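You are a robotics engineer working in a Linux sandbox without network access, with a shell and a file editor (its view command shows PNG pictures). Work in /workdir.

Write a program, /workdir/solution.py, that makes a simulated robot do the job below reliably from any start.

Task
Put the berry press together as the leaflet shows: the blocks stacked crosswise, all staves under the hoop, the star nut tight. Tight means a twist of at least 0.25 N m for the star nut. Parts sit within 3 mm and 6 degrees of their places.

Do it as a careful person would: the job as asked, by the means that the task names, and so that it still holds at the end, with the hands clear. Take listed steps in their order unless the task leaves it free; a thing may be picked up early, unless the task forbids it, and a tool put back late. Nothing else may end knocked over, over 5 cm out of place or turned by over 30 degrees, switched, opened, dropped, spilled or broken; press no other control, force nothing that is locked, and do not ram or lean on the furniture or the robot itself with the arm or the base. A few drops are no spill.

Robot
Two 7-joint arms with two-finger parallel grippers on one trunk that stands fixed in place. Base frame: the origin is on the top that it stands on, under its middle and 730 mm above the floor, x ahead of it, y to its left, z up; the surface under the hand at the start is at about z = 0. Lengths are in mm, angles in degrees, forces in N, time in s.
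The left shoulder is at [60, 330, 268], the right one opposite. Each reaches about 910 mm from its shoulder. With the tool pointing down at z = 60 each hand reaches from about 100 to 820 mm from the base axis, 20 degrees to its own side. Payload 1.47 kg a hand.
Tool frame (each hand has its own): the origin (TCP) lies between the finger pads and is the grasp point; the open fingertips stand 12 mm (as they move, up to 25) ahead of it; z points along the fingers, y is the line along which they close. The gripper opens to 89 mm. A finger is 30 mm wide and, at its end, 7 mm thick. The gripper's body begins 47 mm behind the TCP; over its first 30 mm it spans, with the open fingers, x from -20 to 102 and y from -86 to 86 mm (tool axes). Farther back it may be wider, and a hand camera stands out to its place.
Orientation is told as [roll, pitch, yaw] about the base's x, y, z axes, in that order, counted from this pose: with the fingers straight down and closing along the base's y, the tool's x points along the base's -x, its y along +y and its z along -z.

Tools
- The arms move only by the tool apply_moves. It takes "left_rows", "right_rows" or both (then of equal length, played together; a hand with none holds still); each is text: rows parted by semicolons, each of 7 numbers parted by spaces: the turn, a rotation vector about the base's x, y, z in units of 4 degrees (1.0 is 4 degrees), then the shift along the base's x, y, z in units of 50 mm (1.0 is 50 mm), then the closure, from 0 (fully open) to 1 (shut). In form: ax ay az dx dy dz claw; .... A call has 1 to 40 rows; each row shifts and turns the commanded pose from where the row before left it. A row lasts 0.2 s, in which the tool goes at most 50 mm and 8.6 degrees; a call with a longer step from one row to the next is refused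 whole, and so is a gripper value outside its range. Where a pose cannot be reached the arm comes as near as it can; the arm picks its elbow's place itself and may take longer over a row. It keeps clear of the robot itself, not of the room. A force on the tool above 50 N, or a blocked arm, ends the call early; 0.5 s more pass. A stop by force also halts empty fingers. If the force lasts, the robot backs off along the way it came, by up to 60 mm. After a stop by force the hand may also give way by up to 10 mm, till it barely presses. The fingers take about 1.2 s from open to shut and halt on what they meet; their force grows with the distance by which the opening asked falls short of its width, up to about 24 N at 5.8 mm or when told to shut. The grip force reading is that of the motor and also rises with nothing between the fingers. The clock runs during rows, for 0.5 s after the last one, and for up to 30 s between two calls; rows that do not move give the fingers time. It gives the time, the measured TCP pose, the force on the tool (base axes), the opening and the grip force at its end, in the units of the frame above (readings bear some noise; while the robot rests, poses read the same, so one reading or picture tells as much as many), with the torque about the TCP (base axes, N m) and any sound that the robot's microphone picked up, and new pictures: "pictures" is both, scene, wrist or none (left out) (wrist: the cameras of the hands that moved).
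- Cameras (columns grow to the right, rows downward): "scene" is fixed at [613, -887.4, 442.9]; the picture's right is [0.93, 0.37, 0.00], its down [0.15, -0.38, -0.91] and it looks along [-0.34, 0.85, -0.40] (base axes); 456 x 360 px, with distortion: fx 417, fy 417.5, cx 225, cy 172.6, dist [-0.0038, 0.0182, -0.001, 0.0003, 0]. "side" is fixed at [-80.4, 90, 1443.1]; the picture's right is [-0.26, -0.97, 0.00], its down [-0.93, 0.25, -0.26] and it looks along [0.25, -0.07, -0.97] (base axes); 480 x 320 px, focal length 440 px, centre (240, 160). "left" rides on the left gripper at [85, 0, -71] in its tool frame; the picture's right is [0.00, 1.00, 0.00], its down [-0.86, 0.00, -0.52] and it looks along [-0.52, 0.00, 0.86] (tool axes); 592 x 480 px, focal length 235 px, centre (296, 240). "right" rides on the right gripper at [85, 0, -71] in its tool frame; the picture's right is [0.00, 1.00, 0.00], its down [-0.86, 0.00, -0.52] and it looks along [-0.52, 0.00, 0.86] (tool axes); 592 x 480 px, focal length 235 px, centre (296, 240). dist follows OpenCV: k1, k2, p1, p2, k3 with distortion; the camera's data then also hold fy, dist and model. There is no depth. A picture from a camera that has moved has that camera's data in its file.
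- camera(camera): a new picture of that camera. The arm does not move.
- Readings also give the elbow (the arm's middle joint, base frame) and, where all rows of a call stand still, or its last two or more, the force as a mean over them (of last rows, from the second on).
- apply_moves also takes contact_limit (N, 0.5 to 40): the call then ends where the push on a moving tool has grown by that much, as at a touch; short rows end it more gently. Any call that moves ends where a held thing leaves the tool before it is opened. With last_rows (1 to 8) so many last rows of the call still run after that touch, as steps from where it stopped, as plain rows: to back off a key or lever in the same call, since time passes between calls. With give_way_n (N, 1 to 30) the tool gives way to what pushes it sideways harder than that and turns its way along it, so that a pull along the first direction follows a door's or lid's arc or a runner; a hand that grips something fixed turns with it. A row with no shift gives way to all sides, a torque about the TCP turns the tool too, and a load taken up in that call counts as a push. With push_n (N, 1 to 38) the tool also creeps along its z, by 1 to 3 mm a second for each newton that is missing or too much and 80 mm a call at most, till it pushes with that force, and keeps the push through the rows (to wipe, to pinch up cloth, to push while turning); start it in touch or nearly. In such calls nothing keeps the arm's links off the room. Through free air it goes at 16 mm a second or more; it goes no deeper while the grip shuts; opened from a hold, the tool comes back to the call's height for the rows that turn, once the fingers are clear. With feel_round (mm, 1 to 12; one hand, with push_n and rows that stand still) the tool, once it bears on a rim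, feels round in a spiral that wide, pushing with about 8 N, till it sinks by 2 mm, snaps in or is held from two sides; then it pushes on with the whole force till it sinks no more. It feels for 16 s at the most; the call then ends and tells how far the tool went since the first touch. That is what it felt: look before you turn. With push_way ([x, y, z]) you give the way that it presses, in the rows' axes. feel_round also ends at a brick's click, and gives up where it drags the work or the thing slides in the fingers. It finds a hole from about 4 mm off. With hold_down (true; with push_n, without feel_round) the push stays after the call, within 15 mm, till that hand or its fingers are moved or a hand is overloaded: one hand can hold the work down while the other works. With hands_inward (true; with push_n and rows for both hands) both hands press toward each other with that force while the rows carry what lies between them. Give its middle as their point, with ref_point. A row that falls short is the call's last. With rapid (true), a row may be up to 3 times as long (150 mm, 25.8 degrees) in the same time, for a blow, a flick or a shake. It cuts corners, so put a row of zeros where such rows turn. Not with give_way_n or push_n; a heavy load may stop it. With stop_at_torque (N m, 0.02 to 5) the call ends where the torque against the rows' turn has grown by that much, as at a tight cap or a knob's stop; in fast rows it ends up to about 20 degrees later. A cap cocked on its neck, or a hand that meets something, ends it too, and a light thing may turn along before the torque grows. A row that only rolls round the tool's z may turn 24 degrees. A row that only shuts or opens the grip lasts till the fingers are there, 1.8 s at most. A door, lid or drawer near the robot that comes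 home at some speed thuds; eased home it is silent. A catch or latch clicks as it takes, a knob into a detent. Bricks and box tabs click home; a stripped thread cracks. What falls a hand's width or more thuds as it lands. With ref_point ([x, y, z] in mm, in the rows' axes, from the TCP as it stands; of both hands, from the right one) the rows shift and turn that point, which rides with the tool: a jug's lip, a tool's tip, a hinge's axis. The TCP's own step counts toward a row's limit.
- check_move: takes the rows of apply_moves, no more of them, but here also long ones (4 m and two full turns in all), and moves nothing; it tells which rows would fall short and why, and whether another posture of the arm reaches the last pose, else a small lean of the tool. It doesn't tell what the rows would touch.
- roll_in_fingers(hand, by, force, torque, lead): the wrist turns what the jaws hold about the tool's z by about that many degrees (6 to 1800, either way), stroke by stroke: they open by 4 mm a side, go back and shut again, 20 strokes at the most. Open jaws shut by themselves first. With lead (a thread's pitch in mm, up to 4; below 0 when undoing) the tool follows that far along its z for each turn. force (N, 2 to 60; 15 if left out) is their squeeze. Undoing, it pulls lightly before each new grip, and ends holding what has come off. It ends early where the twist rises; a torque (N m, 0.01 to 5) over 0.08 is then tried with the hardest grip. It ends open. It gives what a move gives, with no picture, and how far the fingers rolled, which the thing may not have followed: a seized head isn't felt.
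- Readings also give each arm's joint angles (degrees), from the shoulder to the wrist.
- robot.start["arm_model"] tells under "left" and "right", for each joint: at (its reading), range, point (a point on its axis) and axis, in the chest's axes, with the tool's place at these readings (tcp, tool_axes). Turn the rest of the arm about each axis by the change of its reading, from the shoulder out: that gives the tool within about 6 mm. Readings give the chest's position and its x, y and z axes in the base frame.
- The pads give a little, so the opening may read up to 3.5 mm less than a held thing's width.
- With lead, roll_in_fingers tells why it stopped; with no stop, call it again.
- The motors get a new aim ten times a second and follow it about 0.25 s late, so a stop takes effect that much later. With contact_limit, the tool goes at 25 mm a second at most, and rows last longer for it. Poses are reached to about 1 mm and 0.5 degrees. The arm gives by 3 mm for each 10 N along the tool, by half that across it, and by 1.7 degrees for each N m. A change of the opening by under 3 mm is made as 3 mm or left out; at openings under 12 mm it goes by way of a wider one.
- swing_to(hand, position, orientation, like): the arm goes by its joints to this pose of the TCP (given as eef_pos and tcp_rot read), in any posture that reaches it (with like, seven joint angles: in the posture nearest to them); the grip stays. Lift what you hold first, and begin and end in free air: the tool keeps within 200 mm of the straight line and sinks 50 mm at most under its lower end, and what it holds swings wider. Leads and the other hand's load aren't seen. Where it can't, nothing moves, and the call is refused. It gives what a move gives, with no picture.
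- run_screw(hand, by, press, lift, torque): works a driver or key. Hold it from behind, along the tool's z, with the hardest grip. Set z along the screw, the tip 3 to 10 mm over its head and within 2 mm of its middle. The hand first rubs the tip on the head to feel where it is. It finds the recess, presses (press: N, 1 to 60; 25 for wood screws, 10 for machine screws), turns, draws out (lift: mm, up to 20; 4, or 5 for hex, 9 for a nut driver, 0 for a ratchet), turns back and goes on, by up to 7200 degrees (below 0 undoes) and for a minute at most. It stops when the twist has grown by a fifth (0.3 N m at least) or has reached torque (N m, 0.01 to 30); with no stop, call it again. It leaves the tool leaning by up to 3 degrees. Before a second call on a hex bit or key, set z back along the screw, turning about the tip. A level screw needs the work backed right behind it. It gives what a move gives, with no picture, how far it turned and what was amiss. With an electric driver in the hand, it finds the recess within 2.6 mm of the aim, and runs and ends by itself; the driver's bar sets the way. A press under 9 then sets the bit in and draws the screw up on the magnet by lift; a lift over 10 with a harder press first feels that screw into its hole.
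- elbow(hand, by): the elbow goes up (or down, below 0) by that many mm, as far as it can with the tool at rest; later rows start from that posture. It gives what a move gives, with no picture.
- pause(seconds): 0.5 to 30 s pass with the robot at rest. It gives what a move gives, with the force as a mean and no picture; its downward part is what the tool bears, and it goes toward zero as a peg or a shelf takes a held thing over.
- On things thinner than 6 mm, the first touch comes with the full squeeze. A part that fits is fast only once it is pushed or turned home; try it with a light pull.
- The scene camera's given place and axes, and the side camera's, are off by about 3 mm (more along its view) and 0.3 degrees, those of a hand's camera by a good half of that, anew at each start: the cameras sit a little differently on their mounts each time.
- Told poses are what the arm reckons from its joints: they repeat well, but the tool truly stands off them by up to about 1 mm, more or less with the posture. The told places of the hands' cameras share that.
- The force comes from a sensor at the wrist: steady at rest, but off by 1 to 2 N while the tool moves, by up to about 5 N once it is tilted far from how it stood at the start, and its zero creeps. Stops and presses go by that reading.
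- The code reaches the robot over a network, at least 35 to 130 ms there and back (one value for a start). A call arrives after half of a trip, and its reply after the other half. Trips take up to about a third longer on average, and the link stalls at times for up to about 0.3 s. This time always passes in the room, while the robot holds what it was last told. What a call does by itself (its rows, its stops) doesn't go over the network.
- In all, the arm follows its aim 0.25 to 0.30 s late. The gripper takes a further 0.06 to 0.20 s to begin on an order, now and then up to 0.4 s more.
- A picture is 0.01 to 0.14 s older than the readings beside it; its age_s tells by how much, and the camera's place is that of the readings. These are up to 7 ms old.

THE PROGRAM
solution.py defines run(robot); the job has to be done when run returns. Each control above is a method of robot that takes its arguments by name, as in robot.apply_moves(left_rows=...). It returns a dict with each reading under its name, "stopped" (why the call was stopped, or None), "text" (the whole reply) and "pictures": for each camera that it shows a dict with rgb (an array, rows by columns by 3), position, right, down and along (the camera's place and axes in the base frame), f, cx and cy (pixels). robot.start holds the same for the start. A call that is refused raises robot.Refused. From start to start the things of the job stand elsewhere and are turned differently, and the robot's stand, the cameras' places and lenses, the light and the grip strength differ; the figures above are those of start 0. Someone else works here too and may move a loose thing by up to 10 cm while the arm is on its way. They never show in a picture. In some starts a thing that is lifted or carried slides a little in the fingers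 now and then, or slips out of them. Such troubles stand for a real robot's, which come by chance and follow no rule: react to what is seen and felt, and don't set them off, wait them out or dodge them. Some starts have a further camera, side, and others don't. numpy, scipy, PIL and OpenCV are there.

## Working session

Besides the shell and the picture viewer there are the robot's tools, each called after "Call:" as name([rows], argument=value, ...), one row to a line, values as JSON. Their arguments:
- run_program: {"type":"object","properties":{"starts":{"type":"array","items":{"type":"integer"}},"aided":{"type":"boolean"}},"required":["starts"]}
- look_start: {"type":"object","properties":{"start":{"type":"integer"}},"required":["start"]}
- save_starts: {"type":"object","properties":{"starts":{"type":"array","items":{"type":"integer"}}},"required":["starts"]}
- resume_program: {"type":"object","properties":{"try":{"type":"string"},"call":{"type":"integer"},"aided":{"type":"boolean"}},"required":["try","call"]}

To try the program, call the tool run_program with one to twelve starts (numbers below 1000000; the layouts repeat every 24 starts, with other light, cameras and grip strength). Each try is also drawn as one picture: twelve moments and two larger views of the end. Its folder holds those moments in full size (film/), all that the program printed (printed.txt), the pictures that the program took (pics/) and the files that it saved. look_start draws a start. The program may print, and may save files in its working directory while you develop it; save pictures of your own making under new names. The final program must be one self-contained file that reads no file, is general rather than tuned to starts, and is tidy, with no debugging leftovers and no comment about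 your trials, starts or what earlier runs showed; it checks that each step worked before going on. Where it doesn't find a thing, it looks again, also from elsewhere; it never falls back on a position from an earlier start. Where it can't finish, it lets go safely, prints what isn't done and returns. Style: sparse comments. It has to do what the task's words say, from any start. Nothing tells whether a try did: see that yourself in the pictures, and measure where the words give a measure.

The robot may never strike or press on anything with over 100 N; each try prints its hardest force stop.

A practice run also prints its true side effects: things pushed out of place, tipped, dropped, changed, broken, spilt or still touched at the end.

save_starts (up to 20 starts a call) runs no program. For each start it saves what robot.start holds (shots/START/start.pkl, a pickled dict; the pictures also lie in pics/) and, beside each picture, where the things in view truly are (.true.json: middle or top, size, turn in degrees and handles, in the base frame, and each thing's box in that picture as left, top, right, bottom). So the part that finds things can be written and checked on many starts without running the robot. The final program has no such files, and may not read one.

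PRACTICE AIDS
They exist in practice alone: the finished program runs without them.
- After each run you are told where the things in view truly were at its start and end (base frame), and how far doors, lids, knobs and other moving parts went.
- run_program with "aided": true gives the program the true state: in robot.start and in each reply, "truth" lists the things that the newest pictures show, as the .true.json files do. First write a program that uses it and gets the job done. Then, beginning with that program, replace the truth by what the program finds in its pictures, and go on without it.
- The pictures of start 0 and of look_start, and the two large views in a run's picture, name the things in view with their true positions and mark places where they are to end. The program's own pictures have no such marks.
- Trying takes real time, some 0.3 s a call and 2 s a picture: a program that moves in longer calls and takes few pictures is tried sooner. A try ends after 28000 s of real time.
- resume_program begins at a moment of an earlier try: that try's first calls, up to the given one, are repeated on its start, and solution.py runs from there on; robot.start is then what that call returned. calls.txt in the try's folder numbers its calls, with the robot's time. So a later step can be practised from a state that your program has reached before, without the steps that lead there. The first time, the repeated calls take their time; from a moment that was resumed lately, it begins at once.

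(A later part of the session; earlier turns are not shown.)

View /tmp/m311.png

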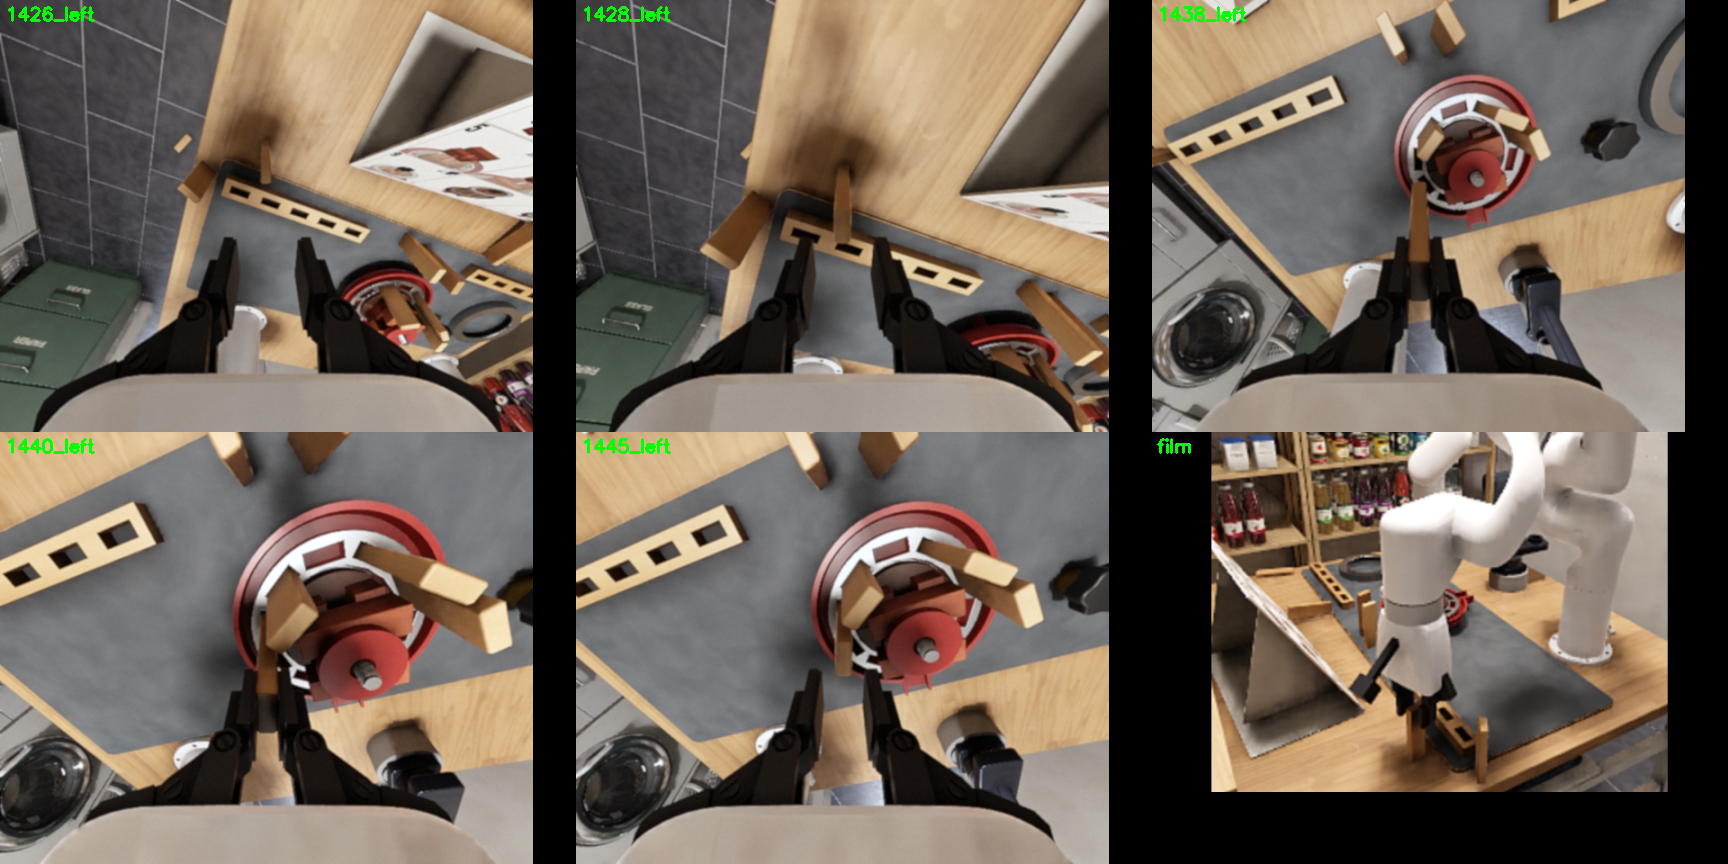

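```bash
cd /workdir && ls && wc -l src/*.py && cat src/j_job.py
```

```text
__pycache__
_built.py
brief
bundle.npy
crop.py
data
dev.py
ed.py
fallback_1.py.txt
fallback_2.py.txt
harness.py
kin0.py
lg
lib0.py
m1.py
m2.py
m3.py
m4.py
m5.py
meas.py
memlog.sh
mont.py
offs.pkl
par.sh
pics
pl.py
rl.py
runs
shots
showv.py
solution.py
src
start0
t1.py
t2.py
t_audit.py
t_board.py
t_board2.py
t_cmp.py
t_col.py
t_crops.py
t_dead.py
t_false.py
t_final.py
t_find.py
t_gap.py
t_grasp.py
t_land.py
t_load.py
t_mem.py
t_nut.py
t_nut2.py
t_nut3.py
t_nut4.py
t_nut5.py
t_nut6.py
t_plan.py
t_plate.py
t_probe.py
t_real.py
t_refine.py
t_rest.py
t_routes.py
t_single.py
t_slip.py
t_slips.py
t_survey.py
t_table.py
t_tmp.py
t_top.py
t_trace.py
t_vias.py
t_yaw.py
truth.py
v
vt.py
xp.py
   111 src/a_base.py
   208 src/b_arm.py
   218 src/c_shapes.py
   293 src/d_vision.py
   256 src/e_search.py
   463 src/f_plan.py
   114 src/g_scene.py
   156 src/h_pilot.py
   296 src/i_watch.py
   331 src/j_job.py
  2446 total
# ---------------------------------------------------------------- the job

PATIENCE, MOST_SEARCHES = 30, 12
TIGHT, PITCH = 0.45, 1.75
PECKS = np.r_[[vec(0, 0, 0)], polar(1.4, (0, 180, 90, 270)), polar(2.8, (0, 180)),
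              polar(2, (45, 135, 225, 315)), polar(2.8, (90, 270))]


class Job:
    def __init__(self, robot):
        self.robot, self.scene = robot, Scene()
        self.arms = [Arm(robot, name) for name in HANDS]
        self.planner = Planner(self.arms, self.scene)
        self.pilot = Pilot(self.planner)
        self.watch = Watch(self.arms, self.scene, self.pilot)
        self.doubts, self.searches = [], collections.Counter()
        self.tries, self.tight = 0, False

    def work(self):
        self.watch.survey()
        attempts = collections.Counter()
        while self.scene.undone():
            progress = self.scene.progress
            attempts[progress] += 1
            if attempts[progress] > PATIENCE or self.searches[progress] > MOST_SEARCHES:
                raise Trouble(f'no headway with the {self.scene.undone()[0].name}')
            try:
                self.recover()
                if self.scene.undone():
                    self.step(self.scene.undone()[0])
            except Lost as lost:
                self.doubts.append(lost.things)
            except Trouble:
                pass

    def let_go(self):
        """Puts down what is still held and takes the hands away."""
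        for arm in self.arms:
            for self.tries in range(1, 5):
                with contextlib.suppress(Trouble):
                    if arm.load and not arm.empty:
                        self.put(arm, self.planner.put_down(arm, []))
        for arm in self.arms:
            with contextlib.suppress(Trouble):
                self.pilot.park(arm)

    def recover(self):
        """Notes what has slipped out of a hand, and finds what is no longer where it was."""
        for arm in self.arms:
            if arm.load:
                arm.grip(0)
                if arm.empty:
                    self.doubts.append([arm.load])
                    self.scene.things.remove(arm.load)
                    arm.load = None
        if self.doubts and not any(arm.load for arm in self.arms):
            first = self.searches[self.scene.progress] % len(ROUNDS)
            self.searches[self.scene.progress] += 1
            places = [thing.middle for things in self.doubts for thing in things]
            self.watch.find_missing(ROUNDS[first:] + ROUNDS[:first], places)
            self.doubts.clear()

    def step(self, stage):
        for arm in self.arms:
            if arm.load:
                self.tries += 1
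                all_clear = not self.doubts and not self.scene.intruders(arm.load)
                wanted = all_clear and arm.load.shape is stage.shape and self.tries < 4
                return self.put(arm, self.planner.put_down(arm, self.scene.goals(stage) if wanted else []))
        move, self.tries = self.plan(stage), 0
        self.approach(move)
        if isinstance(move, Shove):
            return self.shove(move)
        if isinstance(move, Drag):
            return self.drag(move)
        if stage.shape is NUT and norm(self.scene.press.pose.local(move.thing.pose.t) - NUT_ON_TIP * EZ) < 6:
            return self.run_down(move.arm, move.thing, stage.seats[0])
        self.pick(move)
        self.put(move.arm, move.put)

    def plan(self, stage):
        scene, planner = self.scene, self.planner
        things = [thing for thing in scene.all(stage.shape) if not thing.seat]
        if not things:
            raise Lost([])
        intruders = scene.intruders()
        for margin in (3, 1, -1):
            if intruders:
                move = planner.clear_press(intruders, stage, margin)
            else:
                move = planner.next_move(things, scene.goals(stage), margin)
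            if move:
                return move
        for arm in self.arms:
            arm.shunned.clear()
        raise Lost(intruders or things)

    def approach(self, move):
        """Brings the fingers down by the thing, after a close look at it."""
        arm, thing, way = move.arm, move.thing, move.pick
        thing.pose = way.pose
        self.pilot.make_way(arm)
        arm.grip(way.opening)
        with arm.trying(way.hand):
            self.pilot.fly(arm, way.top, way.joints)
            if not arm.reaches(backed_off(way.hand), way.hand):
                raise Trouble(f'the {thing.shape.name} is out of reach this way')
        views = [arm.look()]
        self.watch.confirm(arm, views[0])
        with arm.trying(way.hand):
            arm.go(backed_off(way.hand), contact_limit=8)
            views.append(arm.look())
            self.watch.refine(thing, views)
            hand = thing.pose @ way.grasp.pose
            if self.planner.space(arm, [thing]).gap(hand, way.grasp.width, way.opening) < min(0, way.gap - 1):
                raise Trouble(f'no room for the fingers at the {thing.shape.name}')
            arm.move(backed_off(hand, 35), backed_off(hand, 10), hand, pace=(5, 5, 2.5), contact_limit=4)
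            if arm.pose.gap(hand)[0] > 3:
                raise Lost([thing])

    def shove(self, move):
        arm, thing = move.arm, move.thing
        thing.pose, thing.moves = thing.pose.shifted(move.by - 4 * unit(move.by)), thing.moves + 1
        arm.shift(move.by, pace=4, contact_limit=6)
        back = arm.aim.shifted(-3 * unit(move.by))
        arm.go(back, backed_off(back), pace=(3, 10))
        self.check(arm, thing, None)

    def drag(self, move):
        """Slides the thing along under the fingertips, which go farther as they slip on it."""
        arm, thing, goal = move.arm, move.thing, move.goal
        arm.shift(-9 * EZ, pace=1.3, contact_limit=3)
        start = flat(*thing.pose.t, heading(thing.pose.R[:, 0]))
        end, hold = Pose((*goal.t[:2], start.t[2]), goal.R), start.inv() @ arm.aim
        arm.move(*(start.toward(end, share) @ hold for share in np.linspace(0, 3, 13)), pace=2, push_n=4)
        thing.pose, thing.level = start.toward(end, 0.7), True
        arm.move(backed_off(arm.aim), pace=8)
        arm.aim = arm.pose
        self.watch.audit(self.watch.press_views(arm))

    def pick(self, move):
        arm, thing, way = move.arm, move.thing, move.pick
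        with arm.trying(way.hand):
            arm.grip(0)
            if not -5 < arm.opening - way.grasp.width < 3:
                arm.grip(way.opening)
                raise Lost([thing])
        arm.load, arm.hold, arm.width, arm.taken = thing, arm.pose.inv() @ thing.pose, arm.opening, way
        arm.hold.t[1] = way.grasp.pose.inv().t[1]
        thing.seat, thing.moves = None, thing.moves + 1
        self.pilot.lift(arm)

    def put(self, arm, way):
        thing, stage, seat = arm.load, ASIDE, None
        if isinstance(way.pose, Goal):
            stage, seat = way.pose.stage, way.pose.seat
        screwed = seat and thing.shape is NUT
        way = wound_back(arm, way) if screwed else way
        with arm.trying(way.hand):
            self.pilot.fly(arm, way.top, way.joints)
            if not arm.reaches(way.hand):
                raise Trouble(f'the {thing.shape.name} cannot be put down this way')
        target = self.line_up(arm, way, stage)
        self.lower(arm, target, stage)
        if seat and not stage.guided:
            self.trim(arm, target)
        if screwed:
            self.start_thread(arm)
            self.run_down(arm, thing, seat)
        else:
            self.release(arm, way, target)
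            self.check(arm, thing, seat)

    def line_up(self, arm, way, stage):
        """Brings the load over its place by sight, and gives the pose that it is to have there."""
        thing, target = arm.load, way.pose.shifted(-EZ * stage.drop)
        in_press = self.scene.press.pose.inv() @ target
        space = self.planner.space(arm, [thing])
        for look in range(4):
            view = arm.look()
            self.watch.follow_load(arm, view)
            if stage is not ASIDE:
                target = self.watch.refine_press([view]) @ in_press
            elif not look and not self.doubts:
                self.watch.confirm(arm, view)
            hand = target @ arm.hold.inv()
            lowest = hand.shifted(EZ * stage.drop)
            if max(lowest.gap(way.hand)) > 2.5:
                if min(space.gap(lowest, way.grasp.width, way.opening), space.ground_gap(lowest, way.grasp.width)) < 0:
                    raise Trouble(f'the {thing.shape.name} has slid in the fingers')
            hover = hand.shifted(EZ * stage.hover)
            error = max(arm.aim.gap(hover))
            if error > 0.3 and not arm.move(hover, contact_limit=8):
                if stage is ASIDE and arm.pose.gap(hover)[0] < 15 * (1 + self.tries):
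                    break
                self.doubts.append([thing] + [self.scene.press] * (stage is not ASIDE))
                raise Trouble(f'the {thing.shape.name} has met something too early')
            if error < 2:
                break
        return target

    def lower(self, arm, target, stage):
        """Feels the load down into its place, trying all round where it catches on an edge."""
        tare, start = arm.force, arm.aim
        floor = start.t[2] - (arm.load.pose.t[2] - target.t[2]) - 25
        touches = []
        for peck in PECKS @ turn(EZ, heading(start.R[:, 0])).T:
            if touches:
                places = arm.aim.t, start.t + peck
                arm.go(*(Pose((*place[:2], max(touches) + 2.5), start.R) for place in places), pace=3)
            for _ in range(4):
                self.touch_down(arm, floor, 7 if touches and stage.guided else 3.5)
                side = (arm.force - tare) * (1, 1, 0)
                if norm(side) > 1.5:
                    arm.shift(unit(side) * min(1.5, norm(side) / 5))
                if arm.load.pose.t[2] - target.t[2] < stage.drop:
                    return
                touches.append(arm.pose.t[2])
                if touches[-1] > min(touches[:-1], default=np.inf) - 1 and norm(side) < 1.5:
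                    break
            if not stage.guided:
                return
        self.doubts.append([self.scene.press, arm.load])
        raise Trouble(f'the {arm.load.shape.name} does not go in')

    @staticmethod
    def touch_down(arm, floor, force=3.5):
        arm.shift(EZ * (floor - arm.aim.t[2]), pace=1.3, contact_limit=force)
        if arm.empty:
            raise Trouble(f'the {arm.load.shape.name} has slipped out')

    def trim(self, arm, target):
        """Sets the load down anew as long as the hand has come down beside its aim."""
        for _ in range(3):
            error = (target.t - arm.load.pose.t) * (1, 1, 0)
            if norm(error) < 0.8:
                return
            arm.move(arm.aim.shifted(2 * EZ), arm.aim.shifted(2 * EZ + 0.8 * error), pace=2, contact_limit=5)
            self.touch_down(arm, arm.aim.t[2] - 8)

    @staticmethod
    def release(arm, way, target):
        thing, arm.load = arm.load, None
        thing.pose, thing.level = Pose((*thing.pose.t[:2], target.t[2]), target.R), True
        arm.grip(way.opening)
        arm.go(backed_off(arm.aim, 24), backed_off(arm.aim), pace=(6, 13))

    def check(self, arm, thing, seat):
        """Looks how the thing has come to lie; from all round, unless it is plainly in its seat and touches no mate."""
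        views, released = [arm.look()], thing.pose
        mates = [other for other in self.scene.all(PLATE) if seat and other.seat and thing.shape is PLATE]
        for mate in mates:
            mate.seat = None
        if not mates and self.watch.review(thing, views) and thing.level:
            if not seat or np.less(misfit(thing, self.watch.refine_press(views) @ seat), GOOD_FIT).all():
                thing.seat = seat
                return
        thing.pose, thing.level = released, True
        if seat:
            self.watch.audit(self.watch.press_views(arm))
        if not seat or not self.watch.complete():
            raise Lost([thing])

    @staticmethod
    def start_thread(arm):
        """Turns the nut under a light push, and pulls to feel that it has caught."""
        quarters = [arm.aim.turned(turn(EZ, -by), arm.load.pose.t) for by in (90, 180, 270)]
        arm.move(*quarters, push_n=4, stop_at_torque=0.3)
        held_at = arm.pose.t[2]
        arm.shift(EZ * 5, pace=1, contact_limit=4)
        if arm.empty or arm.pose.t[2] > held_at + 3:
            raise Trouble('the star nut did not take the thread')

    def run_down(self, arm, nut, seat):
        """Screws the nut down and makes sure that it has come to bear."""
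        home = self.scene.press.pose @ seat
        arm.load, nut.pose, nut.seat = None, home, seat
        for _ in range(3):
            for _ in range(6):
                arm.roll(900, torque=TIGHT, lead=PITCH)
                if 'rose to the torque' in (arm.stopped or '') or 'shut on nothing' in (arm.stopped or ''):
                    break
            tight, grip = 'rose to the torque' in (arm.stopped or ''), arm.aim
            excess = self.feel_top(arm, home.t[2] + NUT_HEIGHT)
            if excess < -10:
                nut.seat = None
                raise Lost([nut])
            self.tight = tight and excess < 4
            if self.tight:
                return
            arm.grip(70)
            arm.go(grip, pace=3, contact_limit=8)
            if tight:
                arm.roll(-360, torque=2 * TIGHT, lead=-PITCH)
        arm.go(backed_off(arm.aim), pace=8)

    @staticmethod
    def feel_top(arm, height):
        """Touches what is under the hand with shut fingers, and tells how far that stands above a height."""
        arm.go(backed_off(arm.aim), pace=8)
        above = arm.aim
        arm.grip(0)
        arm.shift(EZ * (height - 12 + reach(0) - above.t[2]), pace=1.3, contact_limit=3)
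        excess = arm.pose.t[2] - reach(0) - height
        arm.go(above, pace=8)
        return excess


def wound_back(arm, way):
    """The same way with the wrist turned back, so that it has nearly a whole turn ahead."""
    sense = np.sign(arm.chain.forward(way.joints[None])[3][0, 6, 2])
    back = 150 - sense * way.joints[6]
    spin = turn(EZ, back), way.pose.t
    wound = Way(way.pose.turned(*spin), way.grasp, way.cost)
    wound.opening, wound.top = way.opening, way.top.turned(*spin)
    wound.joints = way.joints + sense * back * np.eye(7)[6]
    return wound


ASIDE = Stage('aside', None, [], 12, 0, guided=False)


def run(robot):
    job = Job(robot)
    try:
        job.work()
    except Trouble as trouble:
        print(f'Stopped: {trouble}.')
    job.let_go()
    undone = [stage.name for stage in job.scene.undone()] + ['tightening the star nut'] * (not job.tight)
    print('Not done: ' + ', '.join(undone) if undone else 'The press is put together and the star nut is tight.')
```

```bash
cd /workdir && cat src/g_scene.py src/i_watch.py
```

```text
# ---------------------------------------------------------------- the scene

class Stage:
    """One step of the leaflet, with seats in the press's frame.

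    A part is lined up at hover over its seat and let go no higher than drop. A guided one has to enter something.
    """

    def __init__(self, name, shape, seats, hover, drop=2.5, guided=True):
        self.name, self.shape, self.seats = name, shape, seats
        self.hover, self.drop, self.guided = hover, drop, guided


class Goal(Pose):
    """Where a part is let go over its seat."""

    def __init__(self, pose, stage, seat):
        super().__init__(pose.t + stage.drop * EZ, pose.R)
        self.stage, self.seat = stage, seat


BLOCK_OFFSET = 21.0
SLOTS = [flat(*polar(SLOT_RADIUS, a, SLOT_FLOOR + 50), a + 90) for a in range(0, 360, 36)]
STAGES = [Stage('strainer', STRAINER, [flat(0, 0, SLOT_FLOOR)], 104, 4),
          Stage('half plates', PLATE, [flat(0, 0, 31.6, yaw) for yaw in (-90, 90)], 23, 10.3),
          Stage('lower blocks', BLOCK, [flat(0, y, 60.6) for y in both_ways(BLOCK_OFFSET)], 10, guided=False),
          Stage('upper blocks', BLOCK, [flat(x, 0, 86.6, 90) for x in both_ways(BLOCK_OFFSET)], 10, guided=False),
          Stage('thrust disc', DISC, [flat(0, 0, 99.6)], 32, 5),
          Stage('staves', STAVE, SLOTS, 21, 5),
          Stage('hoop', HOOP, [flat(0, 0, SLOT_FLOOR + 85)], 22, 5),
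          Stage('star nut', NUT, [flat(0, 0, 109.6)], 22, 14.5)]
GOOD_FIT, ALLOWED_FIT = (2.2, 4.5), (3.5, 6.5)
INNER_TABLE = vec(295, 330, np.inf)
PARTS = (HOOP, STRAINER, DISC, PLATE, BLOCK, STAVE, NUT)


class Scene:
    def __init__(self):
        self.things = [Thing(STAND, Pose())]

    def all(self, shape):
        return [thing for thing in self.things if thing.shape is shape]

    def missing(self, shape):
        return shape.count - len(self.all(shape))

    @property
    def press(self):
        return self.all(PRESS)[0]

    @property
    def mat(self):
        return self.all(UNDERLAY)[0]

    @property
    def parts(self):
        return [thing for thing in self.things if thing.shape in PARTS]

    @property
    def progress(self):
        return sum(bool(thing.seat) for thing in self.things)

    def ground(self, points, inset=0.0):
        return MAT * (np.abs(self.mat.pose.local(points)[..., :2]) < MAT_HALF - inset).all(-1)

    def inward(self, points):
        """The shifts that take these points well inside the table's edge."""
        mat = self.mat.pose if self.all(UNDERLAY) else Pose((345, 0, 0))
        places = mat.local(points)
        return (np.clip(places, -INNER_TABLE, INNER_TABLE) - places) @ mat.R.T

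    def open_seats(self, stage):
        return [seat for seat in stage.seats if not any(thing.seat is seat for thing in self.things)]

    def undone(self):
        return [stage for stage in STAGES if self.open_seats(stage)]

    def goals(self, stage):
        return [Goal(self.press.pose @ seat @ spin, stage, seat)
                for seat in self.open_seats(stage) for spin in SPINS[stage.shape]]

    def intruders(self, but=None):
        """The parts that lie in the press, but not in a seat; the topmost first."""
        inside = [thing for thing in self.parts
                  if not thing.seat and thing is not but and norm(self.press.pose.local(thing.skin)[:, :2]).min() < 82]
        return sorted(inside, key=lambda thing: -thing.middle[2])

    def exposed(self):
        """The parts in the press that lie open to view and can have been knocked out of place."""
        k, intruders = STAGES.index(self.undone()[0]), self.intruders()
        seats = STAGES[k].seats
        if STAGES[k - 1].shape in (BLOCK, STAVE) and not any(thing.shape is HOOP for thing in intruders):
            seats = seats + STAGES[k - 1].seats
        return [thing for thing in self.parts if thing.seat in seats] + intruders

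    def assign_seats(self, press):
        """Counts an exposed part as seated if it lies in a seat, and the steps before are done."""
        former = {thing: thing.seat for thing in self.exposed()}
        for thing in former:
            thing.seat = None
        for stage in self.undone():
            for seat, thing in itertools.product(self.open_seats(stage), former):
                limits = ALLOWED_FIT if former[thing] is seat else GOOD_FIT
                if thing.shape is stage.shape and np.less(misfit(thing, press @ seat), limits).all():
                    thing.seat = seat
            if self.open_seats(stage):
                return

    def shift_press(self, pose):
        pose = flat(*pose.t[:2], MAT, heading(pose.R[:, 0]))
        change, self.press.pose = pose @ self.press.pose.inv(), pose
        for thing in self.things:
            if thing.seat:
                thing.pose = change @ thing.pose
# ---------------------------------------------------------------- keeping watch

def station(x, y, pitch, yaw=0.0):
    R = hand_down(yaw, pitch)
    return Pose(vec(x, y, 330) - R @ CAMERA, R)


def stations(rows, ys, yaw):
    """A round of places to look from, there and back along the rows, on either side."""
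    return [station(x, side * y, pitch, side * yaw) for side in (1, -1)
            for k, (x, pitch) in enumerate(rows) for y in ys[::(-1) ** k]]


ROUNDS = [stations(((240, 35), (400, 12), (520, 25)), (410, 270, 130), 0),
          stations(((200, 40), (330, 30), (480, 15)), (480, 340, 200, 50), -30),
          stations(((280, 50), (420, -10)), (450, 300, 150, 20), 35)]
CALIBRATING_SIGHTS = (330, 0, 20), (230, 5, 30), (240, 35, -50), (230, 20, -110), (230, 10, 110), (320, 20, -60)
CHECKING_SIGHTS = (235, 25, -10), (235, 25, -90), (235, 25, -170), (235, -25, -90), (225, 0, -90)
TABLE = vec(-90, -600), vec(800, 600)
PRESS_FLOORS = 32, 43, 55, 81, 105, 125
CONVINCING_IN_PRESS = {STRAINER: 0.6, PLATE: 0.5, BLOCK: 0.42, STAVE: 0.45, NUT: 0.38}

SLID = vec(4, 4, 0.15, 0.01, 0.01, 4)
NUDGED = vec(2, 2, 0.4, 0.6, 0.6, 2)
ON_TIP = vec(0.3, 0.3, 2, 0.01, 0.01, 10)
STANDING = vec(3, 3, 0.6, 0.2, 0.2, 0.6)
LOOSE = vec(3, 3, 3, 4, 4, 4)
HELD = vec(0.6, 0.4, 0.5, 0.15, 0.2, 0.7)
SUNK = vec(0.6, 0.4, 2, 0.15, 0.3, 0.7)
TURNED = vec(1.2, 0.4, 2, 0.15, 2, 0.7)


def there(thing, doubt=1.0):
    return thing.score > doubt * (0.21 if thing.shape is NUT else 0.32)


class Watch:
    """Finds the things and keeps the scene up to date."""

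    def __init__(self, arms, scene, pilot):
        self.arms, self.scene, self.pilot = arms, scene, pilot
        self.reported = set()

    def others(self, thing):
        return [other for other in self.scene.things if other is not thing]

    def tour(self, poses, arm=None):
        """Views from these poses, or from higher up where there is no room."""
        views = []
        for pose in poses:
            looker = arm or self.arms[int(pose.t[1] < 0)]
            points = self.pilot.planner.space(looker).points
            lifted = (pose.shifted(lift * EZ) for lift in (0, 30, 60, 90))
            pose = next((pose for pose in lifted if hand_gap(points, pose, FULL_OPENING) > 20), None)
            if pose and self.pilot.visit(looker, raised(pose)):
                if looker.opening < FULL_OPENING - 5:
                    looker.grip(FULL_OPENING)
                if pose.t[2] < looker.aim.t[2] - 3:
                    looker.move(pose, contact_limit=8)
                views.append(looker.look())
        return views

    def round_press(self, arm, sights, height):
        """Views of the press, each from a distance, a slant and a bearing."""
        poses = []
        for distance, slant, bearing in sights:
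            R = hand_down(bearing * arm.side, 23 - slant)
            eye = self.scene.press.pose(height * EZ) - distance * turn(EZ, bearing * arm.side) @ turn(EY, -slant) @ -EZ
            poses.append(Pose(eye - R @ CAMERA, R))
        return self.tour(poses, arm)

    def press_views(self, arm=None):
        arm = arm or self.arms[int(self.scene.press.pose.t[1] < 0)]
        return self.round_press(arm, CHECKING_SIGHTS, 85)

    def survey(self):
        """Finds the press, calibrates the cameras on it, and finds the tall leaflet before going near it."""
        scene, views = self.scene, []
        outer = [pose for pose in ROUNDS[0] if pose(CAMERA)[0] > 450]
        for poses in ROUNDS:
            views += self.tour([pose for pose in poses if pose(CAMERA)[0] < 450])
            scene.things += self.find_press(Search(views, TABLE))
            if not scene.missing(PRESS):
                break
        else:
            raise Trouble('the press was not found')
        close = [view for arm in self.arms[::-1] for view in self.round_press(arm, CALIBRATING_SIGHTS, RING_TOP)]
        calibrate([scene.press], views + close, [], [LEVEL])
        self.search(Search(views, TABLE), [BOARD])
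        for poses in [outer] + ROUNDS[1:]:
            views += self.tour(poses)
            self.search(Search(views, TABLE), [UNDERLAY])
            if not scene.missing(UNDERLAY):
                break
        else:
            raise Trouble('the mat was not found')
        for board in scene.all(BOARD):
            fit(board, views, spans=(12, 10, 8, 6, 4, 3, 2, 2))
        balance(views, scene.mat)
        found = self.search(self.over_table(views))
        things = [thing for thing in scene.things if thing.shape is not STAND]
        scene.shift_press(scene.press.pose)
        scene.mat.pose.t[2] = 0
        spreads = [SLIDING if thing.shape in (PRESS, UNDERLAY) else ANY for thing in things]
        calibrate(things, views + close, scene.things, spreads)
        for thing in found:
            self.settle(thing, views)
        if not self.complete():
            self.find_missing(ROUNDS[1:], views=views)

    def find_press(self, search):
        """The press, turned so that its spout matches too."""
        found = search.find(PRESS, 1, self.scene.all(STAND))
        rivals = [Thing(PRESS, press.pose @ spin) for press in found for spin in spins(36)]
        for rival in rivals:
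            fit(rival, search.views, (), LEVEL, (4, 3, 2))
        return sorted(rivals, key=lambda rival: rival.score)[-1:]

    def complete(self):
        return not any(self.scene.missing(shape) for shape in (RACK, BOARD, *PARTS))

    def over_table(self, views):
        middle = self.scene.mat.pose.t[:2]
        return Search(views, (middle - (400, 510), middle + (345, 510)))

    def search(self, search, shapes=(RACK, BOARD, *PARTS), hints=()):
        """Adds the missing things that the search turns up."""
        scene, count = self.scene, len(self.scene.things)
        for shape in shapes:
            if scene.missing(shape) and len(search.views) > 2:
                scene.things += search.find(shape, scene.missing(shape), scene.things, hints)
        return scene.things[count:]

    def settle(self, thing, views):
        """Refines the pose, and lays the thing level if it looks so."""
        others = self.others(thing)
        fit(thing, views, others, LOOSE, (3, 2, 2))
        if thing.shape is BLOCK:
            polish(thing, views, others)
        sunk = (self.scene.ground(thing.skin, 4) - thing.skin[:, 2]).max()
        if sunk > 0.5:
            thing.pose = thing.pose.shifted(EZ * (sunk - 0.5))
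            fit(thing, views, others, SLID, (3, 2, 2))
        righting = lying(thing.pose.R) @ thing.pose.R.T
        thing.level = False
        if norm(rotvec(righting)) < 6:
            rival = Thing(thing.shape, thing.pose.turned(righting, thing.middle))
            drop = rival.skin[:, 2].min() - self.scene.ground(rival.skin).max()
            rival.pose = rival.pose.shifted(-EZ * drop * (abs(drop) < 4))
            fit(rival, views, others, SLID, (3, 2, 2))
            if rival.score > thing.score - (0.1 if thing.shape is NUT else 0.025):
                thing.pose, thing.score, thing.level = rival.pose, rival.score, True

    def gone(self, things, views, doubt=1.0):
        """Those of the things that these views should show, and don't."""
        gone = []
        for thing in things:
            near = [view for view in views if norm(view.pose.t - thing.middle) < 400]
            if near and not thing.seat and thing.shape not in (STAND, UNDERLAY, BOARD):
                probe = Thing(thing.shape, thing.pose)
                match = fit(probe, near, self.others(thing), NUDGED, (3, 2, 2))
                if match.coverage > 0.3 and not there(probe, doubt):
                    gone.append(thing)
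        return gone

    def confirm(self, arm, view):
        """Makes sure that nothing under the hand has been moved."""
        if arm.load:
            view.mask(arm.load.skin)
        near = [thing for thing in self.scene.parts if norm((thing.middle - arm.pose.t)[:2]) < 200
                and thing is not arm.load and (thing, thing.moves) not in self.reported]
        gone = self.gone(near, [view], 0.7)
        if gone:
            self.reported.update((thing, thing.moves) for thing in gone)
            raise Lost(gone)

    def refine(self, thing, views):
        """Refines the pose, also from a little nearer and farther, which looks much the same."""
        others, sideways = self.others(thing), np.cross(views[-1].tool.R[:, 1], EZ)
        rivals = [Thing(thing.shape, thing.pose.shifted(by * sideways)) for by in (0, -7, 7)]
        matches = [fit(rival, views, others, SLID if thing.level else NUDGED, (6, 5, 4, 3, 2, 2)) for rival in rivals]
        best = matches[np.argmax([max(0.45, rivals[0].score + 0.05), rivals[1].score, rivals[2].score])]
        thing.score = best.thing.score
        if there(thing):
            thing.pose = best.thing.pose
        elif best.coverage > 0.15:
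            raise Lost([thing])

    def review(self, thing, views):
        """Refines the pose, also if the thing has tilted; false if it is not there."""
        others, rival = self.others(thing), Thing(thing.shape, thing.pose)
        fit(thing, views, others, SLID if thing.level else NUDGED, (5, 4, 3, 2, 2))
        fit(rival, views, others, ANY, (8, 8, 6, 4, 3, 2, 2))
        if rival.score > max(thing.score + 0.12, 0.45) and max(misfit(rival, thing.pose)) > 3.5:
            thing.pose, thing.score, thing.level = rival.pose, rival.score, False
        return there(thing, 0.8)

    def refine_press(self, views):
        """The pose of the press as these views show it."""
        press = self.scene.press
        probe = Thing(PRESS, press.pose)
        fit(probe, views, self.others(press), STANDING, (5, 4, 3, 2, 2))
        if not there(probe):
            raise Lost([press])
        self.scene.shift_press(probe.pose)
        return probe.pose

    def follow_load(self, arm, view):
        """Finds how the load sits in the fingers, also after it has slid or turned between the pads."""
        thing, tool = arm.load, view.tool
        others, start, closing = self.others(thing), thing.pose, tool.R[:, 1]
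        pads = tool(EZ * (reach(arm.opening) - 10))

        def held(pose, spread, spans):
            match = fit(Thing(thing.shape, pose), [view], others, spread, spans, tool.R)
            return match.thing, match.score_across(closing) + match.thing.score if len(match.index) >= 10 else np.nan

        best, firm = held(start, HELD, (6, 5, 4, 3, 2, 2))
        if firm < 0.9:
            downs, worth = (-EZ, -tool.R @ arm.taken.hand.R[2]), 0
            tilts = range(-52, 53, 4) if norm(np.cross(thing.middle - pads, EZ)) > 4 else range(-6, 7, 3)
            for down, depth, tilt in itertools.product(downs[:1 + (angle(*downs) > 8)], range(0, 21, 3), tilts):
                pose = start.turned(turn(closing, tilt), pads).shifted(depth * down)
                rival, score = held(pose, TURNED if tilt else SUNK, (5, 3, 2))
                value = score - 0.25 * bool(tilt) - 0.15 * abs(tilt) / tilts.stop
                if score > (max(0.95, 1.75 * firm) if tilt else max(0.88, firm + 0.25)) and value > worth:
                    best, worth = rival, value
        thing.pose, thing.score = best.pose, best.score
        arm.hold = tool.inv() @ thing.pose

    def audit(self, views):
        """Looks in the press for missing parts, and checks those that lie open there."""
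        scene, press = self.scene, self.refine_press(views)
        self.search_press(views, press)
        gone = [thing for thing in scene.exposed()
                if len(Match(thing, views, scene.things).index) > 60 and not self.review(thing, views)]
        if gone:
            scene.things = [thing for thing in scene.things if thing not in gone]
            self.search_press(views, press)
        scene.assign_seats(press)

    def search_press(self, views, press):
        """Adds the missing parts that lie in the press; one that may as well lie in a seat is taken to."""
        stage, middle = self.scene.undone()[0], press.t[:2]
        if stage.shape is NUT and self.scene.missing(NUT):
            self.search_spindle(views, press)
        seated = [Thing(stage.shape, press @ seat) for seat in self.scene.open_seats(stage)]
        search = Search(views, (middle - 125, middle + 125), PRESS_FLOORS, CONVINCING_IN_PRESS)
        for thing in self.search(search, PARTS, seated):
            self.settle(thing, views)
        for thing, rival in itertools.product(self.scene.intruders(), seated):
            if thing.shape is rival.shape and np.less(misfit(thing, rival.pose), (8, 15)).all():
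                fit(rival, views, self.others(thing), SLID)
                if rival.score > thing.score - 0.025:
                    thing.pose, thing.score, thing.level = rival.pose, rival.score, True

    def search_spindle(self, views, press):
        """Adds the nut if it sits on the tip of the spindle."""
        rivals = [Thing(NUT, press @ flat(0, 0, NUT_ON_TIP, yaw)) for yaw in range(0, 60, 15)]
        for rival in rivals:
            fit(rival, views, self.scene.things, ON_TIP)
        nut = max(rivals, key=lambda rival: rival.score)
        if there(nut, 1.15):
            nut.level = True
            self.scene.things.append(nut)

    def follow_leaflet(self, views):
        for board in self.scene.all(BOARD):
            rate(board, views, self.others(board))
            for rival in self.over_table(views).find(BOARD, 1, self.others(board)) if board.score < 0.5 else ():
                if rival.score > board.score + 0.2:
                    board.pose = rival.pose

    def find_missing(self, rounds, places=(), views=()):
        """Looks for what has moved or is missing, from one round of places after the other.

        Things at the given places, and in later rounds all poor matches, have to prove themselves anew.
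        """
        scene, views, doubted = self.scene, list(views), []
        for k, poses in enumerate(rounds):
            views += self.tour(poses)
            self.follow_leaflet(views)
            gone = self.gone(scene.things, views)
            for press in self.find_press(Search(views, TABLE)) if scene.press in gone else ():
                scene.shift_press(press.pose)
            doubted += [thing for thing in scene.parts if not thing.seat and thing not in scene.intruders()
                        and (thing.score < 0.6 if k else any(norm(place - thing.middle) < 60 for place in places))]
            scene.things = [thing for thing in scene.things if thing not in gone + doubted or thing.shape is PRESS]
            for thing in self.search(self.over_table(views), hints=doubted + gone):
                self.settle(thing, views)
                thing.moves = max((old.moves for old in doubted if norm(old.middle - thing.middle) < 40), default=0)
            by_press = any(norm((place - scene.press.pose.t)[:2]) < 170 for place in places)
            if not k and (by_press or not self.complete()):
                self.audit(self.press_views())
            if self.complete():
                return
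```

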